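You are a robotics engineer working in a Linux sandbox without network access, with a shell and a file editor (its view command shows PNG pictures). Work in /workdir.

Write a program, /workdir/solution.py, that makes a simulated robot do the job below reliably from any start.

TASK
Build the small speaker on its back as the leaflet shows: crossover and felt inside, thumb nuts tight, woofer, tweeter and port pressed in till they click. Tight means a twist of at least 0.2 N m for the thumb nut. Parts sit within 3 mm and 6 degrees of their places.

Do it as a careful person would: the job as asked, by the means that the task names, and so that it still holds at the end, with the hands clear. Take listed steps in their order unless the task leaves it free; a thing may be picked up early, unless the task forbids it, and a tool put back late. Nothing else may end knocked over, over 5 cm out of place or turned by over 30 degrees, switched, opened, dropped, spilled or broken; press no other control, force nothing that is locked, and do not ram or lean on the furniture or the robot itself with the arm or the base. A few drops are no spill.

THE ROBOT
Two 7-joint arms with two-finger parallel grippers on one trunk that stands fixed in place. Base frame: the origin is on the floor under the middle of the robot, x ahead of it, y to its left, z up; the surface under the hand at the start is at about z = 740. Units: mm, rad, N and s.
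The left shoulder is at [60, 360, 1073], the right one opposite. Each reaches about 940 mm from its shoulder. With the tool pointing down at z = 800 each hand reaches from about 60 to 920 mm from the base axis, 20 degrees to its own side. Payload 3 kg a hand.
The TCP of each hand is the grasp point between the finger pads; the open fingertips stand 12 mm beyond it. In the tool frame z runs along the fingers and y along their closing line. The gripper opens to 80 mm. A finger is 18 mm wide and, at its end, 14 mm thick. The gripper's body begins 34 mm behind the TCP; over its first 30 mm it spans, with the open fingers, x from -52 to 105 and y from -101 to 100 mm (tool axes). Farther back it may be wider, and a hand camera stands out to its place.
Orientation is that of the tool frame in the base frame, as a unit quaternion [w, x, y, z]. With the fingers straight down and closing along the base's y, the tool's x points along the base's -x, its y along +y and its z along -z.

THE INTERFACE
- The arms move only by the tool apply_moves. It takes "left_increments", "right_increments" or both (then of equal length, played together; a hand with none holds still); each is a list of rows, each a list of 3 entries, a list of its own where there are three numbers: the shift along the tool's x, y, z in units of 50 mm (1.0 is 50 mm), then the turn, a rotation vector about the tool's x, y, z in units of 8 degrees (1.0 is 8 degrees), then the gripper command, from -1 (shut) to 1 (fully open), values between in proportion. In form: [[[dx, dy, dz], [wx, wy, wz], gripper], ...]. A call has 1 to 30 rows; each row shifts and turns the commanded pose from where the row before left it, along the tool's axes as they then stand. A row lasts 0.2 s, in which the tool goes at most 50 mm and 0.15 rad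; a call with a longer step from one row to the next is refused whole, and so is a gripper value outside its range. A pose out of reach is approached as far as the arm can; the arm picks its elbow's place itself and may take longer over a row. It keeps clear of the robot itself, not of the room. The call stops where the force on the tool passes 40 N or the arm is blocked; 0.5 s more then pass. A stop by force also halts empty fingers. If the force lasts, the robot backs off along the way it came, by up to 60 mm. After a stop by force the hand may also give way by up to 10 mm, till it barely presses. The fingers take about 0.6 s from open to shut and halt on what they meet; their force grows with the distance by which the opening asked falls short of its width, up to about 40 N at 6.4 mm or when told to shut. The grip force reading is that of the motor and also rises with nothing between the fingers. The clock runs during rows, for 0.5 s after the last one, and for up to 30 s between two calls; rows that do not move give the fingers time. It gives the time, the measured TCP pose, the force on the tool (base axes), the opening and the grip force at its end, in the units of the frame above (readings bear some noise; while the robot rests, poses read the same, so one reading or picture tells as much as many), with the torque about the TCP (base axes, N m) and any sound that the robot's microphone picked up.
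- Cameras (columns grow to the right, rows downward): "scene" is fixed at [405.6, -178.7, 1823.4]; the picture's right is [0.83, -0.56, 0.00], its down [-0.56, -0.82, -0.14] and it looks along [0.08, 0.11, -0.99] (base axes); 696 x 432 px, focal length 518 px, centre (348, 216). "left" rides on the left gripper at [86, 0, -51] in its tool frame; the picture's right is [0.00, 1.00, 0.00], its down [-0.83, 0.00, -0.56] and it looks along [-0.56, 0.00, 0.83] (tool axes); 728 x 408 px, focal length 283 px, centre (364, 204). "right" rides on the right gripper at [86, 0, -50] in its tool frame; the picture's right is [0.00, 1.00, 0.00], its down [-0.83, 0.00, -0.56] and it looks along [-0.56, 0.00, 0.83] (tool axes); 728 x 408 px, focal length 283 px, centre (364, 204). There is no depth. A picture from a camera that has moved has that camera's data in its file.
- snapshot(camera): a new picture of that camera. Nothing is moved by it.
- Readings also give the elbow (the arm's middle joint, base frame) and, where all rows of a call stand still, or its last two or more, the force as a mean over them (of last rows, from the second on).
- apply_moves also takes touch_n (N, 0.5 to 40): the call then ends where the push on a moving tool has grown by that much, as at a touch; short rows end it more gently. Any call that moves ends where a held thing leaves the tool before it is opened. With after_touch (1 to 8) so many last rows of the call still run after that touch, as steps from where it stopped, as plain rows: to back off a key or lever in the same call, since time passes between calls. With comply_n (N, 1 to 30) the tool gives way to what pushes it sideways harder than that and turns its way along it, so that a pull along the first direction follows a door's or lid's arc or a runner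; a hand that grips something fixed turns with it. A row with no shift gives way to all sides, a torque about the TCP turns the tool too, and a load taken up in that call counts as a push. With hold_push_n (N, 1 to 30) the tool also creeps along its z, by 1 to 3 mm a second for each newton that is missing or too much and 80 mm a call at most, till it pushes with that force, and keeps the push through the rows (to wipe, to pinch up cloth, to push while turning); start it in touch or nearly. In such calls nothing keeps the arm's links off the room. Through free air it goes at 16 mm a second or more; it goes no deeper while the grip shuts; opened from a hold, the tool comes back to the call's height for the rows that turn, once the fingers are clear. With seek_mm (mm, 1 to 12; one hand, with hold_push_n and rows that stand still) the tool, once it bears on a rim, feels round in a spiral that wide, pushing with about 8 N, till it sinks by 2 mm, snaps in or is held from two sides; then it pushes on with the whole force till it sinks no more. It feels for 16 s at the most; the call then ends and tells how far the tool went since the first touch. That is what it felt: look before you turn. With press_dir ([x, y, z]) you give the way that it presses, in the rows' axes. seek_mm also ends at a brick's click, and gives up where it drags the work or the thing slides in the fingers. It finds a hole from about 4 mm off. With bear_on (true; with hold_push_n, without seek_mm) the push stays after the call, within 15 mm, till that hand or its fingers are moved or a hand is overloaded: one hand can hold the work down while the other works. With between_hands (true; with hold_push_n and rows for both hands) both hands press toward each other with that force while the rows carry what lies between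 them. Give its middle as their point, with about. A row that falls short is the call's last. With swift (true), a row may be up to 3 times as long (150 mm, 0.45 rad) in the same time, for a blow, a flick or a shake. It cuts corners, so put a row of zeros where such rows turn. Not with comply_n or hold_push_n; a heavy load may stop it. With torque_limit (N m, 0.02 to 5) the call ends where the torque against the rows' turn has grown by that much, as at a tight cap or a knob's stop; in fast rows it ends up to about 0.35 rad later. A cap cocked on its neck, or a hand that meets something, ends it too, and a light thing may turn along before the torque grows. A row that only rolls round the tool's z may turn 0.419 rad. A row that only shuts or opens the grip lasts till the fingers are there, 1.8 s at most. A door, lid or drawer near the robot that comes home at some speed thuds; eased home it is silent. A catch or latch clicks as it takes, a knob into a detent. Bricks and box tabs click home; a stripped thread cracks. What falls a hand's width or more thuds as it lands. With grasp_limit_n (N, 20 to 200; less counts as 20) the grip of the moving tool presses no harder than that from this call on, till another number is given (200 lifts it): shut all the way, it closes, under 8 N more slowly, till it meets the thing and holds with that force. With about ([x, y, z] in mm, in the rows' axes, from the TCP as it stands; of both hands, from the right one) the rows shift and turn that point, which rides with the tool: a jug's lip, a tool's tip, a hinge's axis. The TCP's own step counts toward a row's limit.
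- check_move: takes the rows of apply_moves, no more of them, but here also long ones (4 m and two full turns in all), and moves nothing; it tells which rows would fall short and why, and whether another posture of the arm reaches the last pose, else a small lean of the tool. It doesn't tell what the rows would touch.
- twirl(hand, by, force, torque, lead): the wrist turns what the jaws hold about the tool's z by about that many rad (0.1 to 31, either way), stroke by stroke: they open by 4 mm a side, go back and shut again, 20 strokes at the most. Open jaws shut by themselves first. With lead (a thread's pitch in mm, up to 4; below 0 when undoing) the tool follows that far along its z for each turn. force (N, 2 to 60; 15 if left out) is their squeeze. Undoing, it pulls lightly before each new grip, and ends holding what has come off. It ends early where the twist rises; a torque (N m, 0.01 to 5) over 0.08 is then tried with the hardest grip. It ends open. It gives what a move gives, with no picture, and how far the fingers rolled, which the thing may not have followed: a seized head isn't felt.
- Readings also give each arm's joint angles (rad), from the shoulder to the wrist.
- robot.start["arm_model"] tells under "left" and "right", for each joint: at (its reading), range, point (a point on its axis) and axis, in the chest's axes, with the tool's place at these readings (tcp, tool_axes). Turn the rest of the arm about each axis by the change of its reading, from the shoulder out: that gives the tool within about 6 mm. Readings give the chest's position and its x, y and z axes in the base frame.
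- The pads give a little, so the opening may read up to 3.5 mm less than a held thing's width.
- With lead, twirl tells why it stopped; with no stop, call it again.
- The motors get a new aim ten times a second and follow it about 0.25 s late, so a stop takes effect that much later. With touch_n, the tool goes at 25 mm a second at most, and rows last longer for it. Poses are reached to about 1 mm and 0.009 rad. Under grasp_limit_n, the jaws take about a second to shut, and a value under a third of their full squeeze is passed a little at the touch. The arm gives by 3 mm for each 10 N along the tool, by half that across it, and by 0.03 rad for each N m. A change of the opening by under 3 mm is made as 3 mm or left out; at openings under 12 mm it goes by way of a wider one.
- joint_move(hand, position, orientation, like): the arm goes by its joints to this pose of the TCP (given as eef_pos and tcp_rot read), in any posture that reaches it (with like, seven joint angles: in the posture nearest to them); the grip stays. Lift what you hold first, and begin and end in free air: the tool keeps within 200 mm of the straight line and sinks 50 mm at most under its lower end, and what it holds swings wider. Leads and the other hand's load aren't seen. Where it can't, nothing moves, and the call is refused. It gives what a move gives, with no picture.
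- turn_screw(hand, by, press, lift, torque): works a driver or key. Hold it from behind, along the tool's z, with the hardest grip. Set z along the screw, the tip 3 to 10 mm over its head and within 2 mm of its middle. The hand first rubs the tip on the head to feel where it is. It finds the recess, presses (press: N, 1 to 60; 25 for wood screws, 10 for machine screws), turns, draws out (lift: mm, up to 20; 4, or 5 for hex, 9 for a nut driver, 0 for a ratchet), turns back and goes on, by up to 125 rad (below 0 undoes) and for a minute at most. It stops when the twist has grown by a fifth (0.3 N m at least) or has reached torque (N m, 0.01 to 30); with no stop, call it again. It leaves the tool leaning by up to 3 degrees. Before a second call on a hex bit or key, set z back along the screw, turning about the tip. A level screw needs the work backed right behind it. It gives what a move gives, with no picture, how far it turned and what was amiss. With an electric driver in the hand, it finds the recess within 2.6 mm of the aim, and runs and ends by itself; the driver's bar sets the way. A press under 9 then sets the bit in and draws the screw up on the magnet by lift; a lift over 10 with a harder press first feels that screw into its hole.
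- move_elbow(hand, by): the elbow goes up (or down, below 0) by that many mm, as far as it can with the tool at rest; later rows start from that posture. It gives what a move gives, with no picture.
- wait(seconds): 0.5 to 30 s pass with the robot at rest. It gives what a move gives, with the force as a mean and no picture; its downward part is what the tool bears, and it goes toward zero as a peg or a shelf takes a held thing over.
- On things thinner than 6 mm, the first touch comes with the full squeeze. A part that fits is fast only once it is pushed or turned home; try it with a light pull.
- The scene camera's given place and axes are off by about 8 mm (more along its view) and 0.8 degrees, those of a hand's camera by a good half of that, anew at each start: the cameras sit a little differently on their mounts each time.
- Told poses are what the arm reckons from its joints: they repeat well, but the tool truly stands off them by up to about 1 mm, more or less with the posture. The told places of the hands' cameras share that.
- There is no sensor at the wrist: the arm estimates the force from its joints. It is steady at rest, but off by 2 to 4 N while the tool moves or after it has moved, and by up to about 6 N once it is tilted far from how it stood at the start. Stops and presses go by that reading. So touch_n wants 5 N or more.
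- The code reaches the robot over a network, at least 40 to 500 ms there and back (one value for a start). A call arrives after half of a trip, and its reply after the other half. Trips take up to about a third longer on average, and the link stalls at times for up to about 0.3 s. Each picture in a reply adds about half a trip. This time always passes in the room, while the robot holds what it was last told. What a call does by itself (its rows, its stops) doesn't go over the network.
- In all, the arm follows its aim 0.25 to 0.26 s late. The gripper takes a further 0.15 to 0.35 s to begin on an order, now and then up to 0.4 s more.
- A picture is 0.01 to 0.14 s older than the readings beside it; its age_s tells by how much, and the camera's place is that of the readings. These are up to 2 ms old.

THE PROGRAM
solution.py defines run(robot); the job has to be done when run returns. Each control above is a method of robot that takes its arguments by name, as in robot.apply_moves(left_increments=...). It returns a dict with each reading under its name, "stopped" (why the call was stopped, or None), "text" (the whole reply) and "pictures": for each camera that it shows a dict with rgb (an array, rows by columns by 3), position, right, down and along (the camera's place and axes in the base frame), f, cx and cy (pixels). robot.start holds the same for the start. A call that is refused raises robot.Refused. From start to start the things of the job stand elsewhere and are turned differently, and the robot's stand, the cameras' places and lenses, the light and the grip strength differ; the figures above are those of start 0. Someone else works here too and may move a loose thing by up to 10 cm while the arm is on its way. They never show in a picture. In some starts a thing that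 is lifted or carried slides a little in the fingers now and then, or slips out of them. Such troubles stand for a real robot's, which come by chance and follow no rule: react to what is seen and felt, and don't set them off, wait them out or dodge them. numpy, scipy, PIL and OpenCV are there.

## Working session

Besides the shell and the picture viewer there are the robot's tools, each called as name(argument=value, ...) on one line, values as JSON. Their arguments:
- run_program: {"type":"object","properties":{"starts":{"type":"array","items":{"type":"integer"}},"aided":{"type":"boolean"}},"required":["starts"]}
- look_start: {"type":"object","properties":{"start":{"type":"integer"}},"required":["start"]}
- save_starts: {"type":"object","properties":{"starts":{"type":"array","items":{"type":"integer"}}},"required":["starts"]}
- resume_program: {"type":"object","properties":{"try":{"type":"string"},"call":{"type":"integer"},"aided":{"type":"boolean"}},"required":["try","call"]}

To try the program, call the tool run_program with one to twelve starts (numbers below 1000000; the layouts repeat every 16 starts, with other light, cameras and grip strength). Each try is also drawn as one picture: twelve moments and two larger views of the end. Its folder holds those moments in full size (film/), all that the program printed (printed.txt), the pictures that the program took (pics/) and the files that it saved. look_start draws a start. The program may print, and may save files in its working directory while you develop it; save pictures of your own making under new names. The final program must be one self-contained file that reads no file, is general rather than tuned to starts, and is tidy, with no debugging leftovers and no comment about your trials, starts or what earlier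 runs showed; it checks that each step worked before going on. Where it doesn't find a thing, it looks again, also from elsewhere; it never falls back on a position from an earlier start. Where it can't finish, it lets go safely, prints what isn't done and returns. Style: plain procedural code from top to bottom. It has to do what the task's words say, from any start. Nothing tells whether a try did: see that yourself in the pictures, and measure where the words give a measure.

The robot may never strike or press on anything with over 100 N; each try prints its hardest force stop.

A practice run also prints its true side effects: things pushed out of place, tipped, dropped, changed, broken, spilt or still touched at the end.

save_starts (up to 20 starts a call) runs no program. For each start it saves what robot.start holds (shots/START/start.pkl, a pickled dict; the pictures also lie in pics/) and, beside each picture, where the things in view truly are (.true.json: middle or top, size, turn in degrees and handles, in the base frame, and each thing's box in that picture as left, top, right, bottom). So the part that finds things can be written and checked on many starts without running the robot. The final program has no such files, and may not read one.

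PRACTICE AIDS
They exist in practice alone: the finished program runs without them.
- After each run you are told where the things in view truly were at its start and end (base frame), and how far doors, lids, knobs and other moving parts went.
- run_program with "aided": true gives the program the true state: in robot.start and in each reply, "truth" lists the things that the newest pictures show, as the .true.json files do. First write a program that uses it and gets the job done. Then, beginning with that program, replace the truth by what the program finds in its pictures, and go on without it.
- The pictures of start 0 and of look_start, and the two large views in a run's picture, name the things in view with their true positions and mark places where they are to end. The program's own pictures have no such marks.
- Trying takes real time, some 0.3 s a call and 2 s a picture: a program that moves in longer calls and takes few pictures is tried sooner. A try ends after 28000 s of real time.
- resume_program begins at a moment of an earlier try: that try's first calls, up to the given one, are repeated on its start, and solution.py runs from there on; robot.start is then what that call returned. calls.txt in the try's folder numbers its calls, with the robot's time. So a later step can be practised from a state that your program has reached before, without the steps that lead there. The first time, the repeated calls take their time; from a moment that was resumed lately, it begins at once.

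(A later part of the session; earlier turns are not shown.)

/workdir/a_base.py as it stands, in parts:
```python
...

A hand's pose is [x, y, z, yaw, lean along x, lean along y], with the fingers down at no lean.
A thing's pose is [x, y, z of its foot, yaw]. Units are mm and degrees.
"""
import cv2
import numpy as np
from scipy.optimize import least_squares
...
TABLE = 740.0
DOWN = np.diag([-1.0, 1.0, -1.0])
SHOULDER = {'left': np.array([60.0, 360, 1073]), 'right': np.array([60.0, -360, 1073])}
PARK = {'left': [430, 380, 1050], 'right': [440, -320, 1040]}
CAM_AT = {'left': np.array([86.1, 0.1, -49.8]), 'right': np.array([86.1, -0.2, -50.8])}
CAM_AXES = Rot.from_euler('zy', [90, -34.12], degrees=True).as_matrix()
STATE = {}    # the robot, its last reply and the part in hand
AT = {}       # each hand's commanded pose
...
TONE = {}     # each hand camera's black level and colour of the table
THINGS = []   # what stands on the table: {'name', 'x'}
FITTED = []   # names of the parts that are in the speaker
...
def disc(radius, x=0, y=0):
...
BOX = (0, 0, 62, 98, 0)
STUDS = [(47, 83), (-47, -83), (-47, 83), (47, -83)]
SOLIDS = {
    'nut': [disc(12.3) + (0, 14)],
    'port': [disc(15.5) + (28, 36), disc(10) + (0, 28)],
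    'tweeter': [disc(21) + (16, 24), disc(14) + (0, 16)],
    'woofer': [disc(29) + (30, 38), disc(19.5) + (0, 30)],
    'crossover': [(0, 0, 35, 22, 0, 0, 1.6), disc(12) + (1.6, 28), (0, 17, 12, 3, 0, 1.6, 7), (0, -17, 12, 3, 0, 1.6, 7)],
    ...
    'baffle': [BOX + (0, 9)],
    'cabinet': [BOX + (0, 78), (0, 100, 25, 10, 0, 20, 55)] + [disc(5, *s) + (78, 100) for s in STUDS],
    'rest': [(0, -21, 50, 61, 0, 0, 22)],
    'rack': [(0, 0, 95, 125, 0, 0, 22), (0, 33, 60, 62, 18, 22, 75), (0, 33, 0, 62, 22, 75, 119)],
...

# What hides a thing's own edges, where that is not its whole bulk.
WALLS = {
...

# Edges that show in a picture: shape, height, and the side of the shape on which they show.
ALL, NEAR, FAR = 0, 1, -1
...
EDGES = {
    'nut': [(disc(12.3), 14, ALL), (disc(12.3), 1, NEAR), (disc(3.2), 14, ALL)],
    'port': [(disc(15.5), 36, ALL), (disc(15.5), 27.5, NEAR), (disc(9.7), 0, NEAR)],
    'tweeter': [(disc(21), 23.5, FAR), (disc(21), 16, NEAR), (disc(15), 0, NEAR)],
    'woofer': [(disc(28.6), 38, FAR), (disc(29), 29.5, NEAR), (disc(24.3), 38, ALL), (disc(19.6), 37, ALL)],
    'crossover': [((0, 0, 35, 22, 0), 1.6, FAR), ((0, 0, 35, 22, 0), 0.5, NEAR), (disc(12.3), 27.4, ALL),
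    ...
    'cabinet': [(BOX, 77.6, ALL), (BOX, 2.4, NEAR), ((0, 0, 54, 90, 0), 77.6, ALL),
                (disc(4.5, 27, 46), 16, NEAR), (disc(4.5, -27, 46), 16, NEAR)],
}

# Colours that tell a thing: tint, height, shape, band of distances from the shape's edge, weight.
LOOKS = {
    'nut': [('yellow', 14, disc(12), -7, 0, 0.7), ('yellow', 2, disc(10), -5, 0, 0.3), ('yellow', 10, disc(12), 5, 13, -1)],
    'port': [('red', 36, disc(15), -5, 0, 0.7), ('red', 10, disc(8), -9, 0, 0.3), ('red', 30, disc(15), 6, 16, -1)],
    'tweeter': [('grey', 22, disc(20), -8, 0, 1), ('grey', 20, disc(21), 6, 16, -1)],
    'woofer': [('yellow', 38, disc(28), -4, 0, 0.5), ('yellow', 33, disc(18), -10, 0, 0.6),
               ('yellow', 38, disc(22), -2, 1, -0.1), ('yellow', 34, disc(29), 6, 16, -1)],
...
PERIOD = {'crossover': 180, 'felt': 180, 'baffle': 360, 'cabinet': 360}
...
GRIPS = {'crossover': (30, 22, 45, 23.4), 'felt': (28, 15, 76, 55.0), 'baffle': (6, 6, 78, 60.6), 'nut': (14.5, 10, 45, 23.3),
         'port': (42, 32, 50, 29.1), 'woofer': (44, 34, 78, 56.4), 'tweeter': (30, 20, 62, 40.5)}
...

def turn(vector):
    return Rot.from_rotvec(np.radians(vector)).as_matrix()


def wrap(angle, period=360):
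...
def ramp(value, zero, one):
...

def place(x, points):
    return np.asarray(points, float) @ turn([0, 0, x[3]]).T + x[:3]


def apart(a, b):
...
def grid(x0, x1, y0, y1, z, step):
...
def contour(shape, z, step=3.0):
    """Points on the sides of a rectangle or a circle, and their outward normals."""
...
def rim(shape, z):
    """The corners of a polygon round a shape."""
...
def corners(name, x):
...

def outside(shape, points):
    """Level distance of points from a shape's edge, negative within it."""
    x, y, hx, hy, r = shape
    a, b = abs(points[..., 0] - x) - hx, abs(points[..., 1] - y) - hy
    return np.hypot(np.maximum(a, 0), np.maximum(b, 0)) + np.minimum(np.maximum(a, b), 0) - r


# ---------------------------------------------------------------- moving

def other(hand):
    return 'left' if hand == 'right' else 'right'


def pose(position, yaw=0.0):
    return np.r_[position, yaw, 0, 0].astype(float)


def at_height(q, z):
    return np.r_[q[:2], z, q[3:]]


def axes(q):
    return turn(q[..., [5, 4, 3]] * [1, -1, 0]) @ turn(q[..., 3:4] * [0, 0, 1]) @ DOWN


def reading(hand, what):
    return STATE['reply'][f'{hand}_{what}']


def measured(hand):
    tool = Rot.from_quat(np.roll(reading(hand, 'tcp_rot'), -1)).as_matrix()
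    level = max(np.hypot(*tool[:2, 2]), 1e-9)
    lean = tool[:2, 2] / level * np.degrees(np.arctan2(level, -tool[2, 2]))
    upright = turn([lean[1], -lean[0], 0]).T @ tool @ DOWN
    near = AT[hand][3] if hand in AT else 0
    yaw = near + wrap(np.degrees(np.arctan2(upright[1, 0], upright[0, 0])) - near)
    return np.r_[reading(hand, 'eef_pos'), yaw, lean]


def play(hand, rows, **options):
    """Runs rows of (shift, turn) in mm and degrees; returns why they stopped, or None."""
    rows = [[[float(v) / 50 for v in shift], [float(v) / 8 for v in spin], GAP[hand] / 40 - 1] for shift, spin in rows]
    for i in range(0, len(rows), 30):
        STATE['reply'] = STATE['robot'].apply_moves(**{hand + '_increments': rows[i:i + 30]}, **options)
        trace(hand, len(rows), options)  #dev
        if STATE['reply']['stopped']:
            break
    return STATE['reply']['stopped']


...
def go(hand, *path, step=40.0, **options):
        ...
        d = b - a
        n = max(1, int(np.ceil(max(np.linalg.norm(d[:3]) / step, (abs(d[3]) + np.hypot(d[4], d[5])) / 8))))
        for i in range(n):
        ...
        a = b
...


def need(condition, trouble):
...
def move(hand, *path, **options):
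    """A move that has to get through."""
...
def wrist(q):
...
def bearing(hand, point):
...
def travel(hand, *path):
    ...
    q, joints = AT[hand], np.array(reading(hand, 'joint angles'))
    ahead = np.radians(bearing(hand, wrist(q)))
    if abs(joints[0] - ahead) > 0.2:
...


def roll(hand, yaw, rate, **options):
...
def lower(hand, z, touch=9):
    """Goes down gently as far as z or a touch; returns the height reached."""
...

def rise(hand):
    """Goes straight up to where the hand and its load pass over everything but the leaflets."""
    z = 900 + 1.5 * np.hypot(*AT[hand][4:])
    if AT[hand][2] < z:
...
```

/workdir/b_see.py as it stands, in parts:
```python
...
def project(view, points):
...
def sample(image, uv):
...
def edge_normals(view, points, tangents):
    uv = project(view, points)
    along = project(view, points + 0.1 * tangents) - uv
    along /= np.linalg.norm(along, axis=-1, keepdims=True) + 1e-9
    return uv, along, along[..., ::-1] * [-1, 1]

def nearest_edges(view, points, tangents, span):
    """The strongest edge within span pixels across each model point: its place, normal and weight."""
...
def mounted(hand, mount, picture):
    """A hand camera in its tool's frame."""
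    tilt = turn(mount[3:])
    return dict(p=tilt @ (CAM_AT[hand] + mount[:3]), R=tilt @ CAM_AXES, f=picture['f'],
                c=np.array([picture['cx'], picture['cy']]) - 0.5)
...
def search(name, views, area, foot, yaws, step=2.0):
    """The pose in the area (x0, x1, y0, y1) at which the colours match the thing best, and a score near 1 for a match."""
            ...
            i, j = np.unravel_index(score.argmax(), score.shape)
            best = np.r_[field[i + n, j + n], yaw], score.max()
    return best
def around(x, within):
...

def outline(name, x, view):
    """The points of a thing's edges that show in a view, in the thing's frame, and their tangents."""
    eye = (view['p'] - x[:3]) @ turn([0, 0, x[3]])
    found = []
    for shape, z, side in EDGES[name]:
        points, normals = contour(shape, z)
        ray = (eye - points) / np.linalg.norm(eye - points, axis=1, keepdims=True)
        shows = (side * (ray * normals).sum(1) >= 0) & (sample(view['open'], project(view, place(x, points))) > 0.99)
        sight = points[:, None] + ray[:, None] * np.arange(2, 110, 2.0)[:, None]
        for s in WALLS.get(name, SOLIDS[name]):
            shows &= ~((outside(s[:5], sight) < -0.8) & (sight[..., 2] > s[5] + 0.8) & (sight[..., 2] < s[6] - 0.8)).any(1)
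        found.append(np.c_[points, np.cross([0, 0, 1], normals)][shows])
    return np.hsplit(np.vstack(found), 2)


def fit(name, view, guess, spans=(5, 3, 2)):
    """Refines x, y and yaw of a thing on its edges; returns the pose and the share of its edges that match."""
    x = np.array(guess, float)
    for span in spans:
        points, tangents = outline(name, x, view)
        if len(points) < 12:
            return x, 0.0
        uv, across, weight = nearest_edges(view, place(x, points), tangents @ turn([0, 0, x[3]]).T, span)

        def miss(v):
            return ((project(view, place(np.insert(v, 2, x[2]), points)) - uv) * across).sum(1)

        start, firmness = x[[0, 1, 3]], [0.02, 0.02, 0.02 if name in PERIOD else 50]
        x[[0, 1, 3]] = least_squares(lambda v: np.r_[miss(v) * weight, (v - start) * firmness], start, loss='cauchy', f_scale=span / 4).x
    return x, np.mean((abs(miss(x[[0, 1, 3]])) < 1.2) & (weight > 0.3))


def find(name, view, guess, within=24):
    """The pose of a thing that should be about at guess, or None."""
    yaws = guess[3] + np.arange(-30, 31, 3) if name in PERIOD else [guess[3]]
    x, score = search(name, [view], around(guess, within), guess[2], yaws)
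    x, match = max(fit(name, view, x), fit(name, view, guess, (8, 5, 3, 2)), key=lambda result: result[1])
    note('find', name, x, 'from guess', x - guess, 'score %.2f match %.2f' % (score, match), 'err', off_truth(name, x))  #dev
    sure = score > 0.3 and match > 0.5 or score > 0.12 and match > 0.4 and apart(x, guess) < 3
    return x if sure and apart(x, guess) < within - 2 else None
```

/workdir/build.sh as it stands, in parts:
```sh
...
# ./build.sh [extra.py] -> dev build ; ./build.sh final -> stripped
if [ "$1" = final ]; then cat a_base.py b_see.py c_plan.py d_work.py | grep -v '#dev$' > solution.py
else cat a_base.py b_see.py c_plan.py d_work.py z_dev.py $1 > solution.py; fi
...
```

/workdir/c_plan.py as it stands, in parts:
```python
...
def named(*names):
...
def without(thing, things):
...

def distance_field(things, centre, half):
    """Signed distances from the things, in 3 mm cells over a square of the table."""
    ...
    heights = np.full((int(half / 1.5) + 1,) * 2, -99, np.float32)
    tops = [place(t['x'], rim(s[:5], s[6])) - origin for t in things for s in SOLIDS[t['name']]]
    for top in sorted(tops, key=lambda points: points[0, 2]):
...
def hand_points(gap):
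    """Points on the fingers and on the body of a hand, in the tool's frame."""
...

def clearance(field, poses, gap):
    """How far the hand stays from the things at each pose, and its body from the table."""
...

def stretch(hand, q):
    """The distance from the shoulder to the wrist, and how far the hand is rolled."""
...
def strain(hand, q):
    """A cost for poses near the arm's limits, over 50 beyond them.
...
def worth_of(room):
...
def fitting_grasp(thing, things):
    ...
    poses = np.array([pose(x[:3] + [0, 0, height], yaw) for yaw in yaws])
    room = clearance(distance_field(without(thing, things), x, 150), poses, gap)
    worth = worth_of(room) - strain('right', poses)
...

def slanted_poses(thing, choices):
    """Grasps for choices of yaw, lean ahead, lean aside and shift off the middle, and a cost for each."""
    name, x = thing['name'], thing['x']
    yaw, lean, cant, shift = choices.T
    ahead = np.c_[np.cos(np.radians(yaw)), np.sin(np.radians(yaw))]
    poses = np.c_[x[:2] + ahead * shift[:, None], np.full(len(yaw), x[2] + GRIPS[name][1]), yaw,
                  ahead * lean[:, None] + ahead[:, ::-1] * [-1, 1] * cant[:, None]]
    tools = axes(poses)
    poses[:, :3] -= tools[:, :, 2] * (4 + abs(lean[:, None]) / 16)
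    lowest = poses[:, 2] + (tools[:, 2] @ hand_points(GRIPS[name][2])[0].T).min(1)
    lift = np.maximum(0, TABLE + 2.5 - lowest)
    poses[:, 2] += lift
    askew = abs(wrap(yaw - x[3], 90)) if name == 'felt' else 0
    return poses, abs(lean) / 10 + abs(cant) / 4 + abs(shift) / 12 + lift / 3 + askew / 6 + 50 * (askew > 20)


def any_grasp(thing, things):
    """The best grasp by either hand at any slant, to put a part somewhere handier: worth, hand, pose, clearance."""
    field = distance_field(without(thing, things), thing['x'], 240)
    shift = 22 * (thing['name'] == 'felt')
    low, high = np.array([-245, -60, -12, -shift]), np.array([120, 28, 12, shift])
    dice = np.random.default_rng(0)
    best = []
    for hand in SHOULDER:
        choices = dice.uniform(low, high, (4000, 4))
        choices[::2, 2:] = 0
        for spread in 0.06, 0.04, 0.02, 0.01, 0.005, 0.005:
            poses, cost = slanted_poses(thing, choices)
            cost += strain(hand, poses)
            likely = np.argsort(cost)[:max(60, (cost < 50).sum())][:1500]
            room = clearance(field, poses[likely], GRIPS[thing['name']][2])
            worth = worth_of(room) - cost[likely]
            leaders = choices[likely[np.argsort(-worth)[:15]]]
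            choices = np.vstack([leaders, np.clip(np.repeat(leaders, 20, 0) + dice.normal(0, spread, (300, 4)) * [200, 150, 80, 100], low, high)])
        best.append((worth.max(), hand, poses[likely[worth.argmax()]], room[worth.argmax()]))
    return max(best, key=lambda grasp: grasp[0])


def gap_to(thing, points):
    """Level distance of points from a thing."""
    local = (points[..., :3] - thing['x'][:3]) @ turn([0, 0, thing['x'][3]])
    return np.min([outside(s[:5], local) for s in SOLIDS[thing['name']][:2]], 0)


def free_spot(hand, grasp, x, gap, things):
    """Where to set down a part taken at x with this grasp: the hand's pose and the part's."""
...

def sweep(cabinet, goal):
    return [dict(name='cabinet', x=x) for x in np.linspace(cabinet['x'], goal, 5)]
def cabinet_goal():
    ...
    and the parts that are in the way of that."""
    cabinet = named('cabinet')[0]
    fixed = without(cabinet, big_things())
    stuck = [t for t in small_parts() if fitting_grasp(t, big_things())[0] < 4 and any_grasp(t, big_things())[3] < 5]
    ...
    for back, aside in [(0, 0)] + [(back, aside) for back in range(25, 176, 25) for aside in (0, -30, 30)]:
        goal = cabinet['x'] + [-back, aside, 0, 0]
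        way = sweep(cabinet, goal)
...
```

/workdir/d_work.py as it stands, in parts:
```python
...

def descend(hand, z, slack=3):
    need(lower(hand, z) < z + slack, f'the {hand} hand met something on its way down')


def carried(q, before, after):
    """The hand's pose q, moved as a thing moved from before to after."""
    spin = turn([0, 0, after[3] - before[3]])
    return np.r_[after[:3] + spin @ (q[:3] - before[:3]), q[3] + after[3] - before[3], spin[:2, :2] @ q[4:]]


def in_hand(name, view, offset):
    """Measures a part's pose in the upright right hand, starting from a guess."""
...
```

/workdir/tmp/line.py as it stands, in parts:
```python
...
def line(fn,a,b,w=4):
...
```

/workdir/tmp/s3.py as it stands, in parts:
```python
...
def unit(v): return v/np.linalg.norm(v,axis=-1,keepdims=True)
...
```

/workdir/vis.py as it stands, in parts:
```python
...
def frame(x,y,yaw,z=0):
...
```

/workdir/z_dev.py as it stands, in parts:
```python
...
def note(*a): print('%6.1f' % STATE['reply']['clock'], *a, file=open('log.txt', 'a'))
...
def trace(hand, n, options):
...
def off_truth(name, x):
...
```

```bash
cd /workdir && mkdir -p old/v2 && cp a_base.py b_see.py c_plan.py d_work.py z_dev.py lib.py old/v2/ && python - <<'E'
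import re
def sub(text, old, new):
    assert text.count(old)==1, (text.count(old), old)
    return text.replace(old,new)
def cut(text, start, end, new):
    i=text.index(start); j=text.index(end,i) if end else len(text)
    return text[:i]+new+text[j:]
a=open('a_base.py').read()
a=cut(a,"A hand's pose is",'"""\nimport','''A pose is [x, y, z, yaw, lean along x, lean along y], in mm and degrees. For a hand it gives the TCP, with the
fingers straight down at no lean. For a thing it gives the middle of its foot, standing upright at no lean.
''')
a=sub(a,"import cv2\n","from itertools import permutations\n\nimport cv2\n")
a=sub(a,"'right': [440, -320, 1040]}","'right': [570, -370, 1030]}")
a=sub(a,"THINGS = []   # what stands on the table: {'name', 'x'}","THINGS = []   # the speaker and all that is loose: name, pose x, and whether that pose is in doubt")
a=sub(a,"""    'cabinet': [BOX + (0, 78), (0, 100, 25, 10, 0, 20, 55)] + [disc(5, *s) + (78, 100) for s in STUDS],
""","""    'cabinet': [BOX + (0, 12), (0, 104, 25, 6, 0, 20, 55)] + [(x, 0, 4, 98, 0, 0, 78) for x in (58, -58)]
    + [(0, y, 62, 4, 0, 0, 78) for y in (94, -94)] + [(*s, 6, 6, 0, 0, 78) for s in STUDS] + [disc(4, *s) + (78, 100) for s in STUDS],
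""")
a=cut(a,"# What hides a thing's own edges","# Edges that show","")
a=sub(a,"""                (disc(4.5, 27, 46), 16, NEAR), (disc(4.5, -27, 46), 16, NEAR)],
}
""","""                (disc(4.5, 27, 46), 16, NEAR), (disc(4.5, -27, 46), 16, NEAR)],
}
WIRED_EDGES = EDGES['cabinet'][:3] + [((0, 46, 35, 22, 0), 17, ALL), (disc(12.3, 0, 46), 43.4, ALL)]
""")
a=sub(a,"""

def turn(vector):""","""
# How far one grasp can turn a fallen part back toward upright.
RIGHTING = 68


# ---------------------------------------------------------------- geometry

def turn(vector):""")
a=sub(a,"""def place(x, points):
    return np.asarray(points, float) @ turn([0, 0, x[3]]).T + x[:3]
""","""def unit(vectors):
    return vectors / (np.linalg.norm(vectors, axis=-1, keepdims=True) + 1e-9)


def pose(position, yaw=0.0):
    return np.r_[position, yaw, 0, 0].astype(float)


def at_height(q, z):
    return np.r_[q[:2], z, q[3:]]


def tilt(q):
    return np.hypot(q[..., 4], q[..., 5])


def attitude(q):
    return turn(q[..., [5, 4, 3]] * [1, -1, 0]) @ turn(q[..., 3:4] * [0, 0, 1])


def axes(q):
    return attitude(q) @ DOWN


def as_pose(position, rotation, near):
    \"\"\"The pose with this attitude whose yaw lies within half a turn of near.\"\"\"
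    up = rotation[..., 2]
    lean = -unit(up[..., :2]) * np.degrees(np.arctan2(np.hypot(up[..., :1], up[..., 1:2]), up[..., 2:]))
    upright = turn(lean[..., [1, 0, 0]] * [-1, 1, 0]) @ rotation
    yaw = near + wrap(np.degrees(np.arctan2(upright[..., 1, 0], upright[..., 0, 0])) - near)
    return np.concatenate([position, yaw[..., None], lean], -1)


def place(x, points):
    return np.asarray(points, float) @ attitude(x).T + x[:3]


def carried(q, before, after):
    \"\"\"The pose q, taken along by something that moves from before to after.\"\"\"
    spin = attitude(after) @ attitude(before).T
    position = after[..., :3] + (spin @ (q[..., :3, None] - before[:3, None]))[..., 0]
    return as_pose(position, spin @ attitude(q), q[..., 3] + after[..., 3] - before[3])
""")
a=sub(a,"""def outside(shape, points):""","""def footprint(name, x):
    \"\"\"The outline of each of a thing's solids seen from above, at the height of its top.\"\"\"
    for s in SOLIDS[name]:
        points = place(x, np.vstack([rim(s[:5], z) for z in s[5:]]))
        hull = cv2.convexHull(points[:, :2].astype(np.float32))[:, 0]
        yield np.c_[hull, np.full(len(hull), points[:, 2].max())]


def outside(shape, points):""")
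a=sub(a,"""    return np.hypot(np.maximum(a, 0), np.maximum(b, 0)) + np.minimum(np.maximum(a, b), 0) - r
""","""    return np.hypot(np.maximum(a, 0), np.maximum(b, 0)) + np.minimum(np.maximum(a, b), 0) - r


def cheapest(cost, low, high, count):
    \"\"\"The row of numbers within bounds that costs least, by a random search that closes in.\"\"\"
    dice = np.random.default_rng(0)
    choices = dice.uniform(low, high, (count, len(low)))
    for spread in 0.1, 0.07, 0.05, 0.03, 0.02, 0.01, 0.01:
        leaders = choices[np.argsort(cost(choices))[:20]]
        followers = np.repeat(leaders, 15, 0) + dice.normal(0, spread, (300, len(low))) * np.subtract(high, low)
        choices = np.vstack([leaders, np.clip(followers, low, high)])
    return leaders[0]
""")
a=cut(a,"def pose(position, yaw=0.0):\n    return np.r_[position, yaw, 0, 0].astype(float)\n\n\ndef at_height(q, z):\n    return np.r_[q[:2], z, q[3:]]\n\n\ndef axes(q):\n    return turn(","def reading(","")
a=cut(a,"def measured(hand):","def play(",'''def measured(hand):
    tool = Rot.from_quat(np.roll(reading(hand, 'tcp_rot'), -1)).as_matrix()
    return as_pose(np.array(reading(hand, 'eef_pos')), tool @ DOWN, AT[hand][3] if hand in AT else 0)


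''')
a=sub(a,"""        trace(hand, len(rows), options)  #dev
""","""        trace(hand, len(rows), options)  #dev
        sounds = ' '.join(line for line in STATE['reply']['text'].split('\\n') if line.startswith('heard'))
        STATE['clicked'] |= 'snap' in sounds or 'click' in sounds
""")
a=sub(a,"(abs(d[3]) + np.hypot(d[4], d[5])) / 8","(abs(d[3]) + tilt(d)) / 8")
a=sub(a,"ahead = np.radians(bearing(hand, wrist(q)))","ahead = np.radians(bearing(hand, wrist(q))) * (1 if hand == 'right' else -1)")
a=sub(a,"""def rise(hand):""","""def descend(hand, z, slack=3):
    \"\"\"Goes down to z. The force reading drifts, so a touch counts only when it comes twice at one height.\"\"\"
    last = np.inf
    while lower(hand, z) > z + slack:
        touched = 'as was asked' in (STATE['reply']['stopped'] or '')
        need(touched and AT[hand][2] < last - 5, f"the {hand} hand did not get down: {STATE['reply']['stopped']}")
        last = AT[hand][2]
        move(hand, at_height(AT[hand], last + 4))


def rise(hand):""")
a=sub(a,"z = 900 + 1.5 * np.hypot(*AT[hand][4:])","z = 900 + 1.5 * tilt(AT[hand])")
open('a_base.py','w').write(a)

b=open('b_see.py').read()
b=sub(b,"""    along = project(view, points + 0.1 * tangents) - uv
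    along /= np.linalg.norm(along, axis=-1, keepdims=True) + 1e-9
""","""    along = unit(project(view, points + 0.1 * tangents) - uv)
""")
b=sub(b,"""    tilt = turn(mount[3:])
    return dict(p=tilt @ (CAM_AT[hand] + mount[:3]), R=tilt @ CAM_AXES,""","""    skew = turn(mount[3:])
    return dict(p=skew @ (CAM_AT[hand] + mount[:3]), R=skew @ CAM_AXES,""")
b=sub(b,"best = np.r_[field[i + n, j + n], yaw], score.max()","best = pose(field[i + n, j + n], yaw), score.max()")
b=cut(b,"def outline(name",None,'''def outline(name, x, view):
    """The points of a thing's edges that show in a view, in the thing's frame, and their tangents."""
    eye = (view['p'] - x[:3]) @ attitude(x)
    found = []
    for shape, z, side in WIRED_EDGES if name == 'cabinet' and 'crossover' in FITTED else EDGES[name]:
        points, normals = contour(shape, z)
        ray = unit(eye - points)
        shows = (side * (ray * normals).sum(1) >= 0) & (sample(view['open'], project(view, place(x, points))) > 0.99)
        sight = points[:, None] + ray[:, None] * np.arange(2, 110, 2.0)[:, None]
        for s in SOLIDS[name] if name != 'baffle' else []:
            shows &= ~((outside(s[:5], sight) < -0.8) & (sight[..., 2] > s[5] + 0.8) & (sight[..., 2] < s[6] - 0.8)).any(1)
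        found.append(np.c_[points, np.cross([0, 0, 1], normals)][shows])
    return np.hsplit(np.vstack(found), 2)


def fit(name, views, guess, spans=(5, 3, 2), loose=False):
    """Refines a thing's pose on its edges, with loose also its height and lean; returns it and the share of edges that match."""
    x = np.array(guess, float)
    free = np.eye(6)[[True, True, loose, name in PERIOD, loose, loose]]
    for span in spans:
        seen = [(view, *outline(name, x, view)) for view in views]
        seen = [(view, points, *nearest_edges(view, place(x, points), tangents @ attitude(x).T, span))
                for view, points, tangents in seen if len(points) >= 12]
        if not seen:
            return x, 0.0
        weight = np.hstack([edges[-1] for edges in seen])

        def miss(y):
            return np.hstack([((project(view, place(y, points)) - uv) * across).sum(1) for view, points, uv, across, _ in seen])

        x = x + least_squares(lambda d: np.r_[miss(x + d @ free) * weight, d * 0.1], np.zeros(len(free)), loss='cauchy', f_scale=span / 4).x @ free
    return x, np.mean((abs(miss(x)) < 1.2) & (weight > 0.3))


def find(name, view, guess, within=24):
    """The pose of a thing that should be about at guess, or None."""
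    yaws = guess[3] + np.arange(-30, 31, 3) if name in PERIOD else [guess[3]]
    x, score = search(name, [view], around(guess, within), guess[2], yaws)
    x, match = fit(name, [view], guess, (8, 5, 3, 2)), fit(name, [view], np.r_[x[:4], guess[4:]])
    x, match = x if x[1] > match[1] - 0.1 else match
    note('find', name, x[:4], 'from guess', (x - guess)[:4], 'score %.2f match %.2f' % (score, match), 'err', off_truth(name, x))  #dev
    return x if match > 0.28 and score + match > 0.68 and apart(x, guess) < within - 2 else None


def flat_pose(name, views, guess):
    """The pose of a flat part that may lie at any height and somewhat aslant, and the share of its edges that match."""
    yaws = np.arange(0, PERIOD[name], 6)
    levels = [search(name, views, around(guess, 45), foot, yaws, 3) for foot in np.arange(TABLE, TABLE + 101, 11)]
    starts = [x + [0, 0, 0, 0, *lean] for x, _ in sorted(levels, key=lambda level: -level[1])[:3]
              for lean in ((0, 0), (13, 0), (-13, 0), (0, 13), (0, -13))]
    return max((fit(name, views, x, (10, 6, 3, 2), loose=True) for x in starts), key=lambda result: result[1])


def round_pose(name, views, guess):
    """The pose of a round part that may lie any way up, in which it stays best within its colours in all views."""
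    tints = {layer[0] for layer in LOOKS[name]} | ({'grey'} if name == 'woofer' else set())
    fields = []
    for view in views:
        shown = (np.max([view[tint] for tint in tints], 0) > 0.5).astype(np.uint8)
        shown = cv2.morphologyEx(shown, cv2.MORPH_CLOSE, np.ones((5, 5), np.uint8))
        fields.append(cv2.distanceTransform(1 - shown, cv2.DIST_L2, 3) - np.minimum(cv2.distanceTransform(shown, cv2.DIST_L2, 3), 2) / 4)
    middle = np.array([0, 0, max(s[6] for s in SOLIDS[name]) / 2])
    body = corners(name, pose(-middle))[::2]

    def poses(choices):
        return np.insert(choices, 3, 0, axis=-1)

    def cost(choices):
        points = choices[:, None, :3] + body @ attitude(poses(choices)).transpose(0, 2, 1)
        sunk = np.maximum(TABLE - points[..., 2].min(1), 0)
        return sum(sample(field, project(view, points)).mean(1) for view, field in zip(views, fields)) + sunk / 3

    best = np.r_[guess[:3] + middle, 0, 0]
    for reach in ([35, 35, 45], [6, 6, 8]):
        best = cheapest(cost, np.r_[best[:3] - reach, -180, -180], np.r_[best[:3] + reach, 180, 180], 6000)
    x = poses(best)
    note('round pose', name, x, 'cost', cost(best[None]))  #dev
    return as_pose(place(x, -middle), attitude(x), 0)


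def swivel(before, after, x, stud):
    """How far the speaker at x has turned clockwise about a stud between two views."""
    pivot = pose(place(x, (*stud, 87)))
    points = place(x, grid(-66, 66, -102, 102, 87, 1.5).reshape(-1, 3))
    points = points[abs(apart(points, pivot) - 70) < 40] - pivot[:3]

    def seen(view, angle):
        uv = project(view, place(pose(pivot[:3], -angle), points))
        return np.where(sample(view['open'], uv) > 0.99, np.log(sample(view['image'], uv).mean(1) + 10), np.nan)

    angles = np.arange(-4, 10, 0.5)
    changes = seen(before, 0) - np.array([seen(after, angle) for angle in angles])
    return angles[np.nanmean(abs(changes - np.nanmedian(changes, 1, keepdims=True)), 1).argmin()]


''')
b=sub(b,"""    x, score = search(name, [view], around(guess, within), guess[2], yaws)
    x, match = fit(name, [view], guess, (8, 5, 3, 2)), fit(name, [view], np.r_[x[:4], guess[4:]])
    x, match = x if x[1] > match[1] - 0.1 else match
""","""    rough, score = search(name, [view], around(guess, within), guess[2], yaws)
    stayed, moved = fit(name, [view], guess, (8, 5, 3, 2)), fit(name, [view], np.r_[rough[:4], guess[4:]])
    x, match = stayed if stayed[1] > moved[1] - 0.1 else moved
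""")
open('b_see.py','w').write(b)

c=open('c_plan.py').read()
c=sub(c,"""def distance_field(things""","""def speaker():
    return named('cabinet')[0]


def on_speaker(point, yaw=0):
    \"\"\"A pose given in the cabinet's frame.\"\"\"
    return pose(place(speaker()['x'], point), speaker()['x'][3] + yaw)


def gap_to(thing, points):
    \"\"\"Level distance of points from a thing.\"\"\"
    local = (points[..., :3] - thing['x'][:3]) @ turn([0, 0, thing['x'][3]])
    return np.min([outside(s[:5], local) for s in SOLIDS[thing['name']][:2]], 0)


def in_cabinet(thing):
    return gap_to(speaker(), thing['x']) < -8 and thing['x'][2] < TABLE + 50


def distance_field(things""")
c=cut(c,"def gap_to(thing, points):\n    \"\"\"Level distance of points from a thing.\"\"\"\n    local = (points[..., :3] - thing['x'][:3]) @ turn([0, 0, thing['x'][3]])\n    return np.min([outside(s[:5], local) for s in SOLIDS[thing['name']][:2]], 0)\n\n\ndef free_spot","def sweep(",'''def righted(thing):
    """A part's pose on the table when it has been turned upright as far as one grasp can."""
    x = thing['x']
    x = np.r_[x[:4], x[4:] * max(0, 1 - RIGHTING / max(tilt(x), 1))]
    return at_height(x, x[2] + TABLE - corners(thing['name'], x)[:, 2].min())


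def free_spot(thing, hand, grasp, things):
    """The hand's pose that sets a part down in the clear, within the right hand's reach."""
    spots = grid(400, 720, -400, 170, TABLE, 15).reshape(-1, 3)
    space = np.min([gap_to(t, spots) - 40 * (t['name'] in ('cabinet', 'rack', 'leaflet')) for t in things], 0)
    fitting = np.c_[spots + [0, 0, 20], np.zeros((len(spots), 3))]
    base = np.minimum(space, 75) - apart(spots, thing['x']) / 25 - np.maximum(stretch('right', fitting)[0] - 670, 0)
    field = distance_field(things, np.array([560, -110]), 450)
    grasp = carried(grasp, thing['x'], righted(thing))
    best = []
    for angle in range(-90, 91, 15):
        poses = carried(grasp, pose([*thing['x'][:2], TABLE]), np.c_[spots, np.tile([angle, 0, 0], (len(spots), 1))])
        cramped = np.maximum(380 + 2.5 * tilt(grasp) - stretch(hand, poses)[0], 0) / 3
        worth = base - 5 * strain(hand, poses) - cramped - abs(angle) / 30
        likely = np.argsort(-worth)[:100]
        worth = worth[likely] + 4 * np.minimum(clearance(field, hand, poses[likely], GRIPS[thing['name']][2]), 14)
        best.append((worth.max(), poses[likely[worth.argmax()]]))
    return max(best, key=lambda spot: spot[0])[1]


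def way_round(hand, start, end):
    """The poses through which to carry a part so that it passes over the speaker as little as can be."""
    x = speaker()['x']
    level = ((end[:3] - x[:3]) @ attitude(x))[1]
    stops = [place(x, (side, along, 0)) for side in (105, -105) for along in (140, level, -140)]
    stops = [q for q in (np.r_[stop[:2], end[2:]] for stop in stops) if strain(hand, q) < 50]

    def cost(way):
        legs = zip([start, *way], [*way, end])
        return sum(15 + apart(a, b) * (1 + 12 * np.mean(gap_to(speaker(), np.linspace(a, b, 40)) < 20)) for a, b in legs)

    return [*min((way for n in range(4) for way in permutations(stops, n)), key=cost), end]


''')
c=sub(c,"tops = [place(t['x'], rim(s[:5], s[6])) - origin for t in things for s in SOLIDS[t['name']]]","tops = [top - origin for t in things for top in footprint(t['name'], t['x'])]")
c=cut(c,"def clearance(","def stretch(",'''def forearm_points(hand, poses):
    """The middles of balls, 50 mm in radius, that fill the forearm's end. It bulges toward the other arm,
    but where the fingers point along the forearm the bulge may swing round, and is taken to hang down."""
    z, joint = axes(poses)[..., 2], wrist(poses)
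    along = unit((joint - SHOULDER[hand]) * [1, 1, 0])
    for _ in range(3):
        out = unit(along - z * (along * z).sum(1, keepdims=True))
        arm = joint - 88 * out - SHOULDER[hand]
        length = np.linalg.norm(arm, axis=1, keepdims=True)
        pitch = np.arcsin(arm[:, 2:] / length) - np.arccos(np.minimum((length ** 2 + 47600) / (786 * length), 1)) - 0.21
        along = unit(arm * [1, 1, 0]) * np.cos(pitch) + [0, 0, 1] * np.sin(pitch)
    in_line = ramp((along * z).sum(1, keepdims=True), 0.9, 0.96)
    bulge = unit(np.cross(z, out) * (1 if hand == 'left' else -1) + 2 * in_line * unit(z * z[:, 2:] - [0, 0, 1]))
    return np.stack([SHOULDER[hand] + arm + bulge * aside - along * back for aside, back in ((0, 0), (45, 0), (85, 0), (65, 80))], 1)


def clearance(field, hand, poses, gap):
    """How far hand and forearm stay from the things at each pose, and all but the fingers from the table."""
    distances, origin = field

    def distance(points):
        cells = np.clip((points - origin) / 3 + 0.5, 0, np.subtract(distances.shape, 1)).astype(int)
        return distances[cells[..., 0], cells[..., 1], cells[..., 2]].min(1)

    fingers, body = (poses[:, None, :3] + points @ axes(poses).transpose(0, 2, 1) for points in hand_points(gap))
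    forearm = forearm_points(hand, poses)
    return np.min([distance(fingers), distance(body), distance(forearm) - 55, forearm[..., 2].min(1) - TABLE - 55,
                   2 * (body[..., 2].min(1) - TABLE - 3)], 0)


''')
c=sub(c,"room = clearance(distance_field(without(thing, things), x, 150), poses, gap)","room = clearance(distance_field(without(thing, things), x, 180), 'right', poses, gap)")
c=cut(c,"def slanted_poses(","def righted(",'''def slanted_poses(thing, choices):
    """Grasps for choices of yaw, lean ahead, lean aside and shift off the middle, and a cost for each.
    The choices tell how the hand stands once the part is turned upright."""
    name, x = thing['name'], thing['x']
    yaw, lean, cant, shift = choices.T
    ahead = np.c_[np.cos(np.radians(yaw)), np.sin(np.radians(yaw))]
    poses = np.c_[ahead * shift[:, None], np.zeros(len(yaw)), yaw, ahead * lean[:, None] + ahead[:, ::-1] * [-1, 1] * cant[:, None]]
    poses = carried(poses, np.zeros(6), np.r_[place(x, (0, 0, GRIPS[name][1])), 0, x[4:] - righted(thing)[4:]])
    tools = axes(poses)
    poses[:, :3] -= tools[:, :, 2] * (4 + tilt(poses)[:, None] / 16)
    lowest = poses[:, 2] + (tools[:, 2] @ hand_points(GRIPS[name][2])[0].T).min(1)
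    lift = np.maximum(0, corners(name, x)[:, 2].min() + 2.5 - lowest)
    poses[:, 2] = np.maximum(poses[:, 2] + lift, (TABLE + 49) * in_cabinet(thing))
    askew = abs(wrap(yaw - x[3], 90)) if name == 'felt' else 0
    return poses, np.maximum(abs(lean), tilt(poses)) / 10 + abs(cant) / 4 + abs(shift) / 12 + lift / 3 + askew / 6 + 50 * (askew > 20)


def any_grasp(thing, things):
    """The best grasp by either hand at any slant, to put a part somewhere handier: worth, hand, pose, clearance."""
    field = distance_field(without(thing, things), thing['x'], 330)
    gap, shift = GRIPS[thing['name']][2], 22 * (thing['name'] == 'felt')
    back, forth = (45, 24) if tilt(thing['x']) > 20 else (60, 28)
    best = []
    for hand in SHOULDER:
        def cost(choices):
            poses, costs = slanted_poses(thing, choices)
            costs = costs + strain(hand, poses) + 500
            likely = np.argsort(costs)[:max(60, (costs < 550).sum())][:2000]
            costs[likely] -= worth_of(clearance(field, hand, poses[likely], gap)) + 500
            return costs

        choice = cheapest(cost, [-245, -back, -12, -shift], [120, forth, 12, shift], 4000)[None]
        poses = slanted_poses(thing, choice)[0]
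        best.append((-cost(choice)[0], hand, poses[0], clearance(field, hand, poses, gap)[0]))
    return max(best, key=lambda grasp: grasp[0])


''')
c=sub(c,"    cabinet = named('cabinet')[0]\n    fixed","    cabinet = speaker()\n    fixed")
c=sub(c,"goal = cabinet['x'] + [-back, aside, 0, 0]","goal = cabinet['x'] + pose([-back, aside, 0])")
open('c_plan.py','w').write(c)
E
grep -n "np.hypot(\*" a_base.py b_see.py c_plan.py
```

```text
(no output)
```

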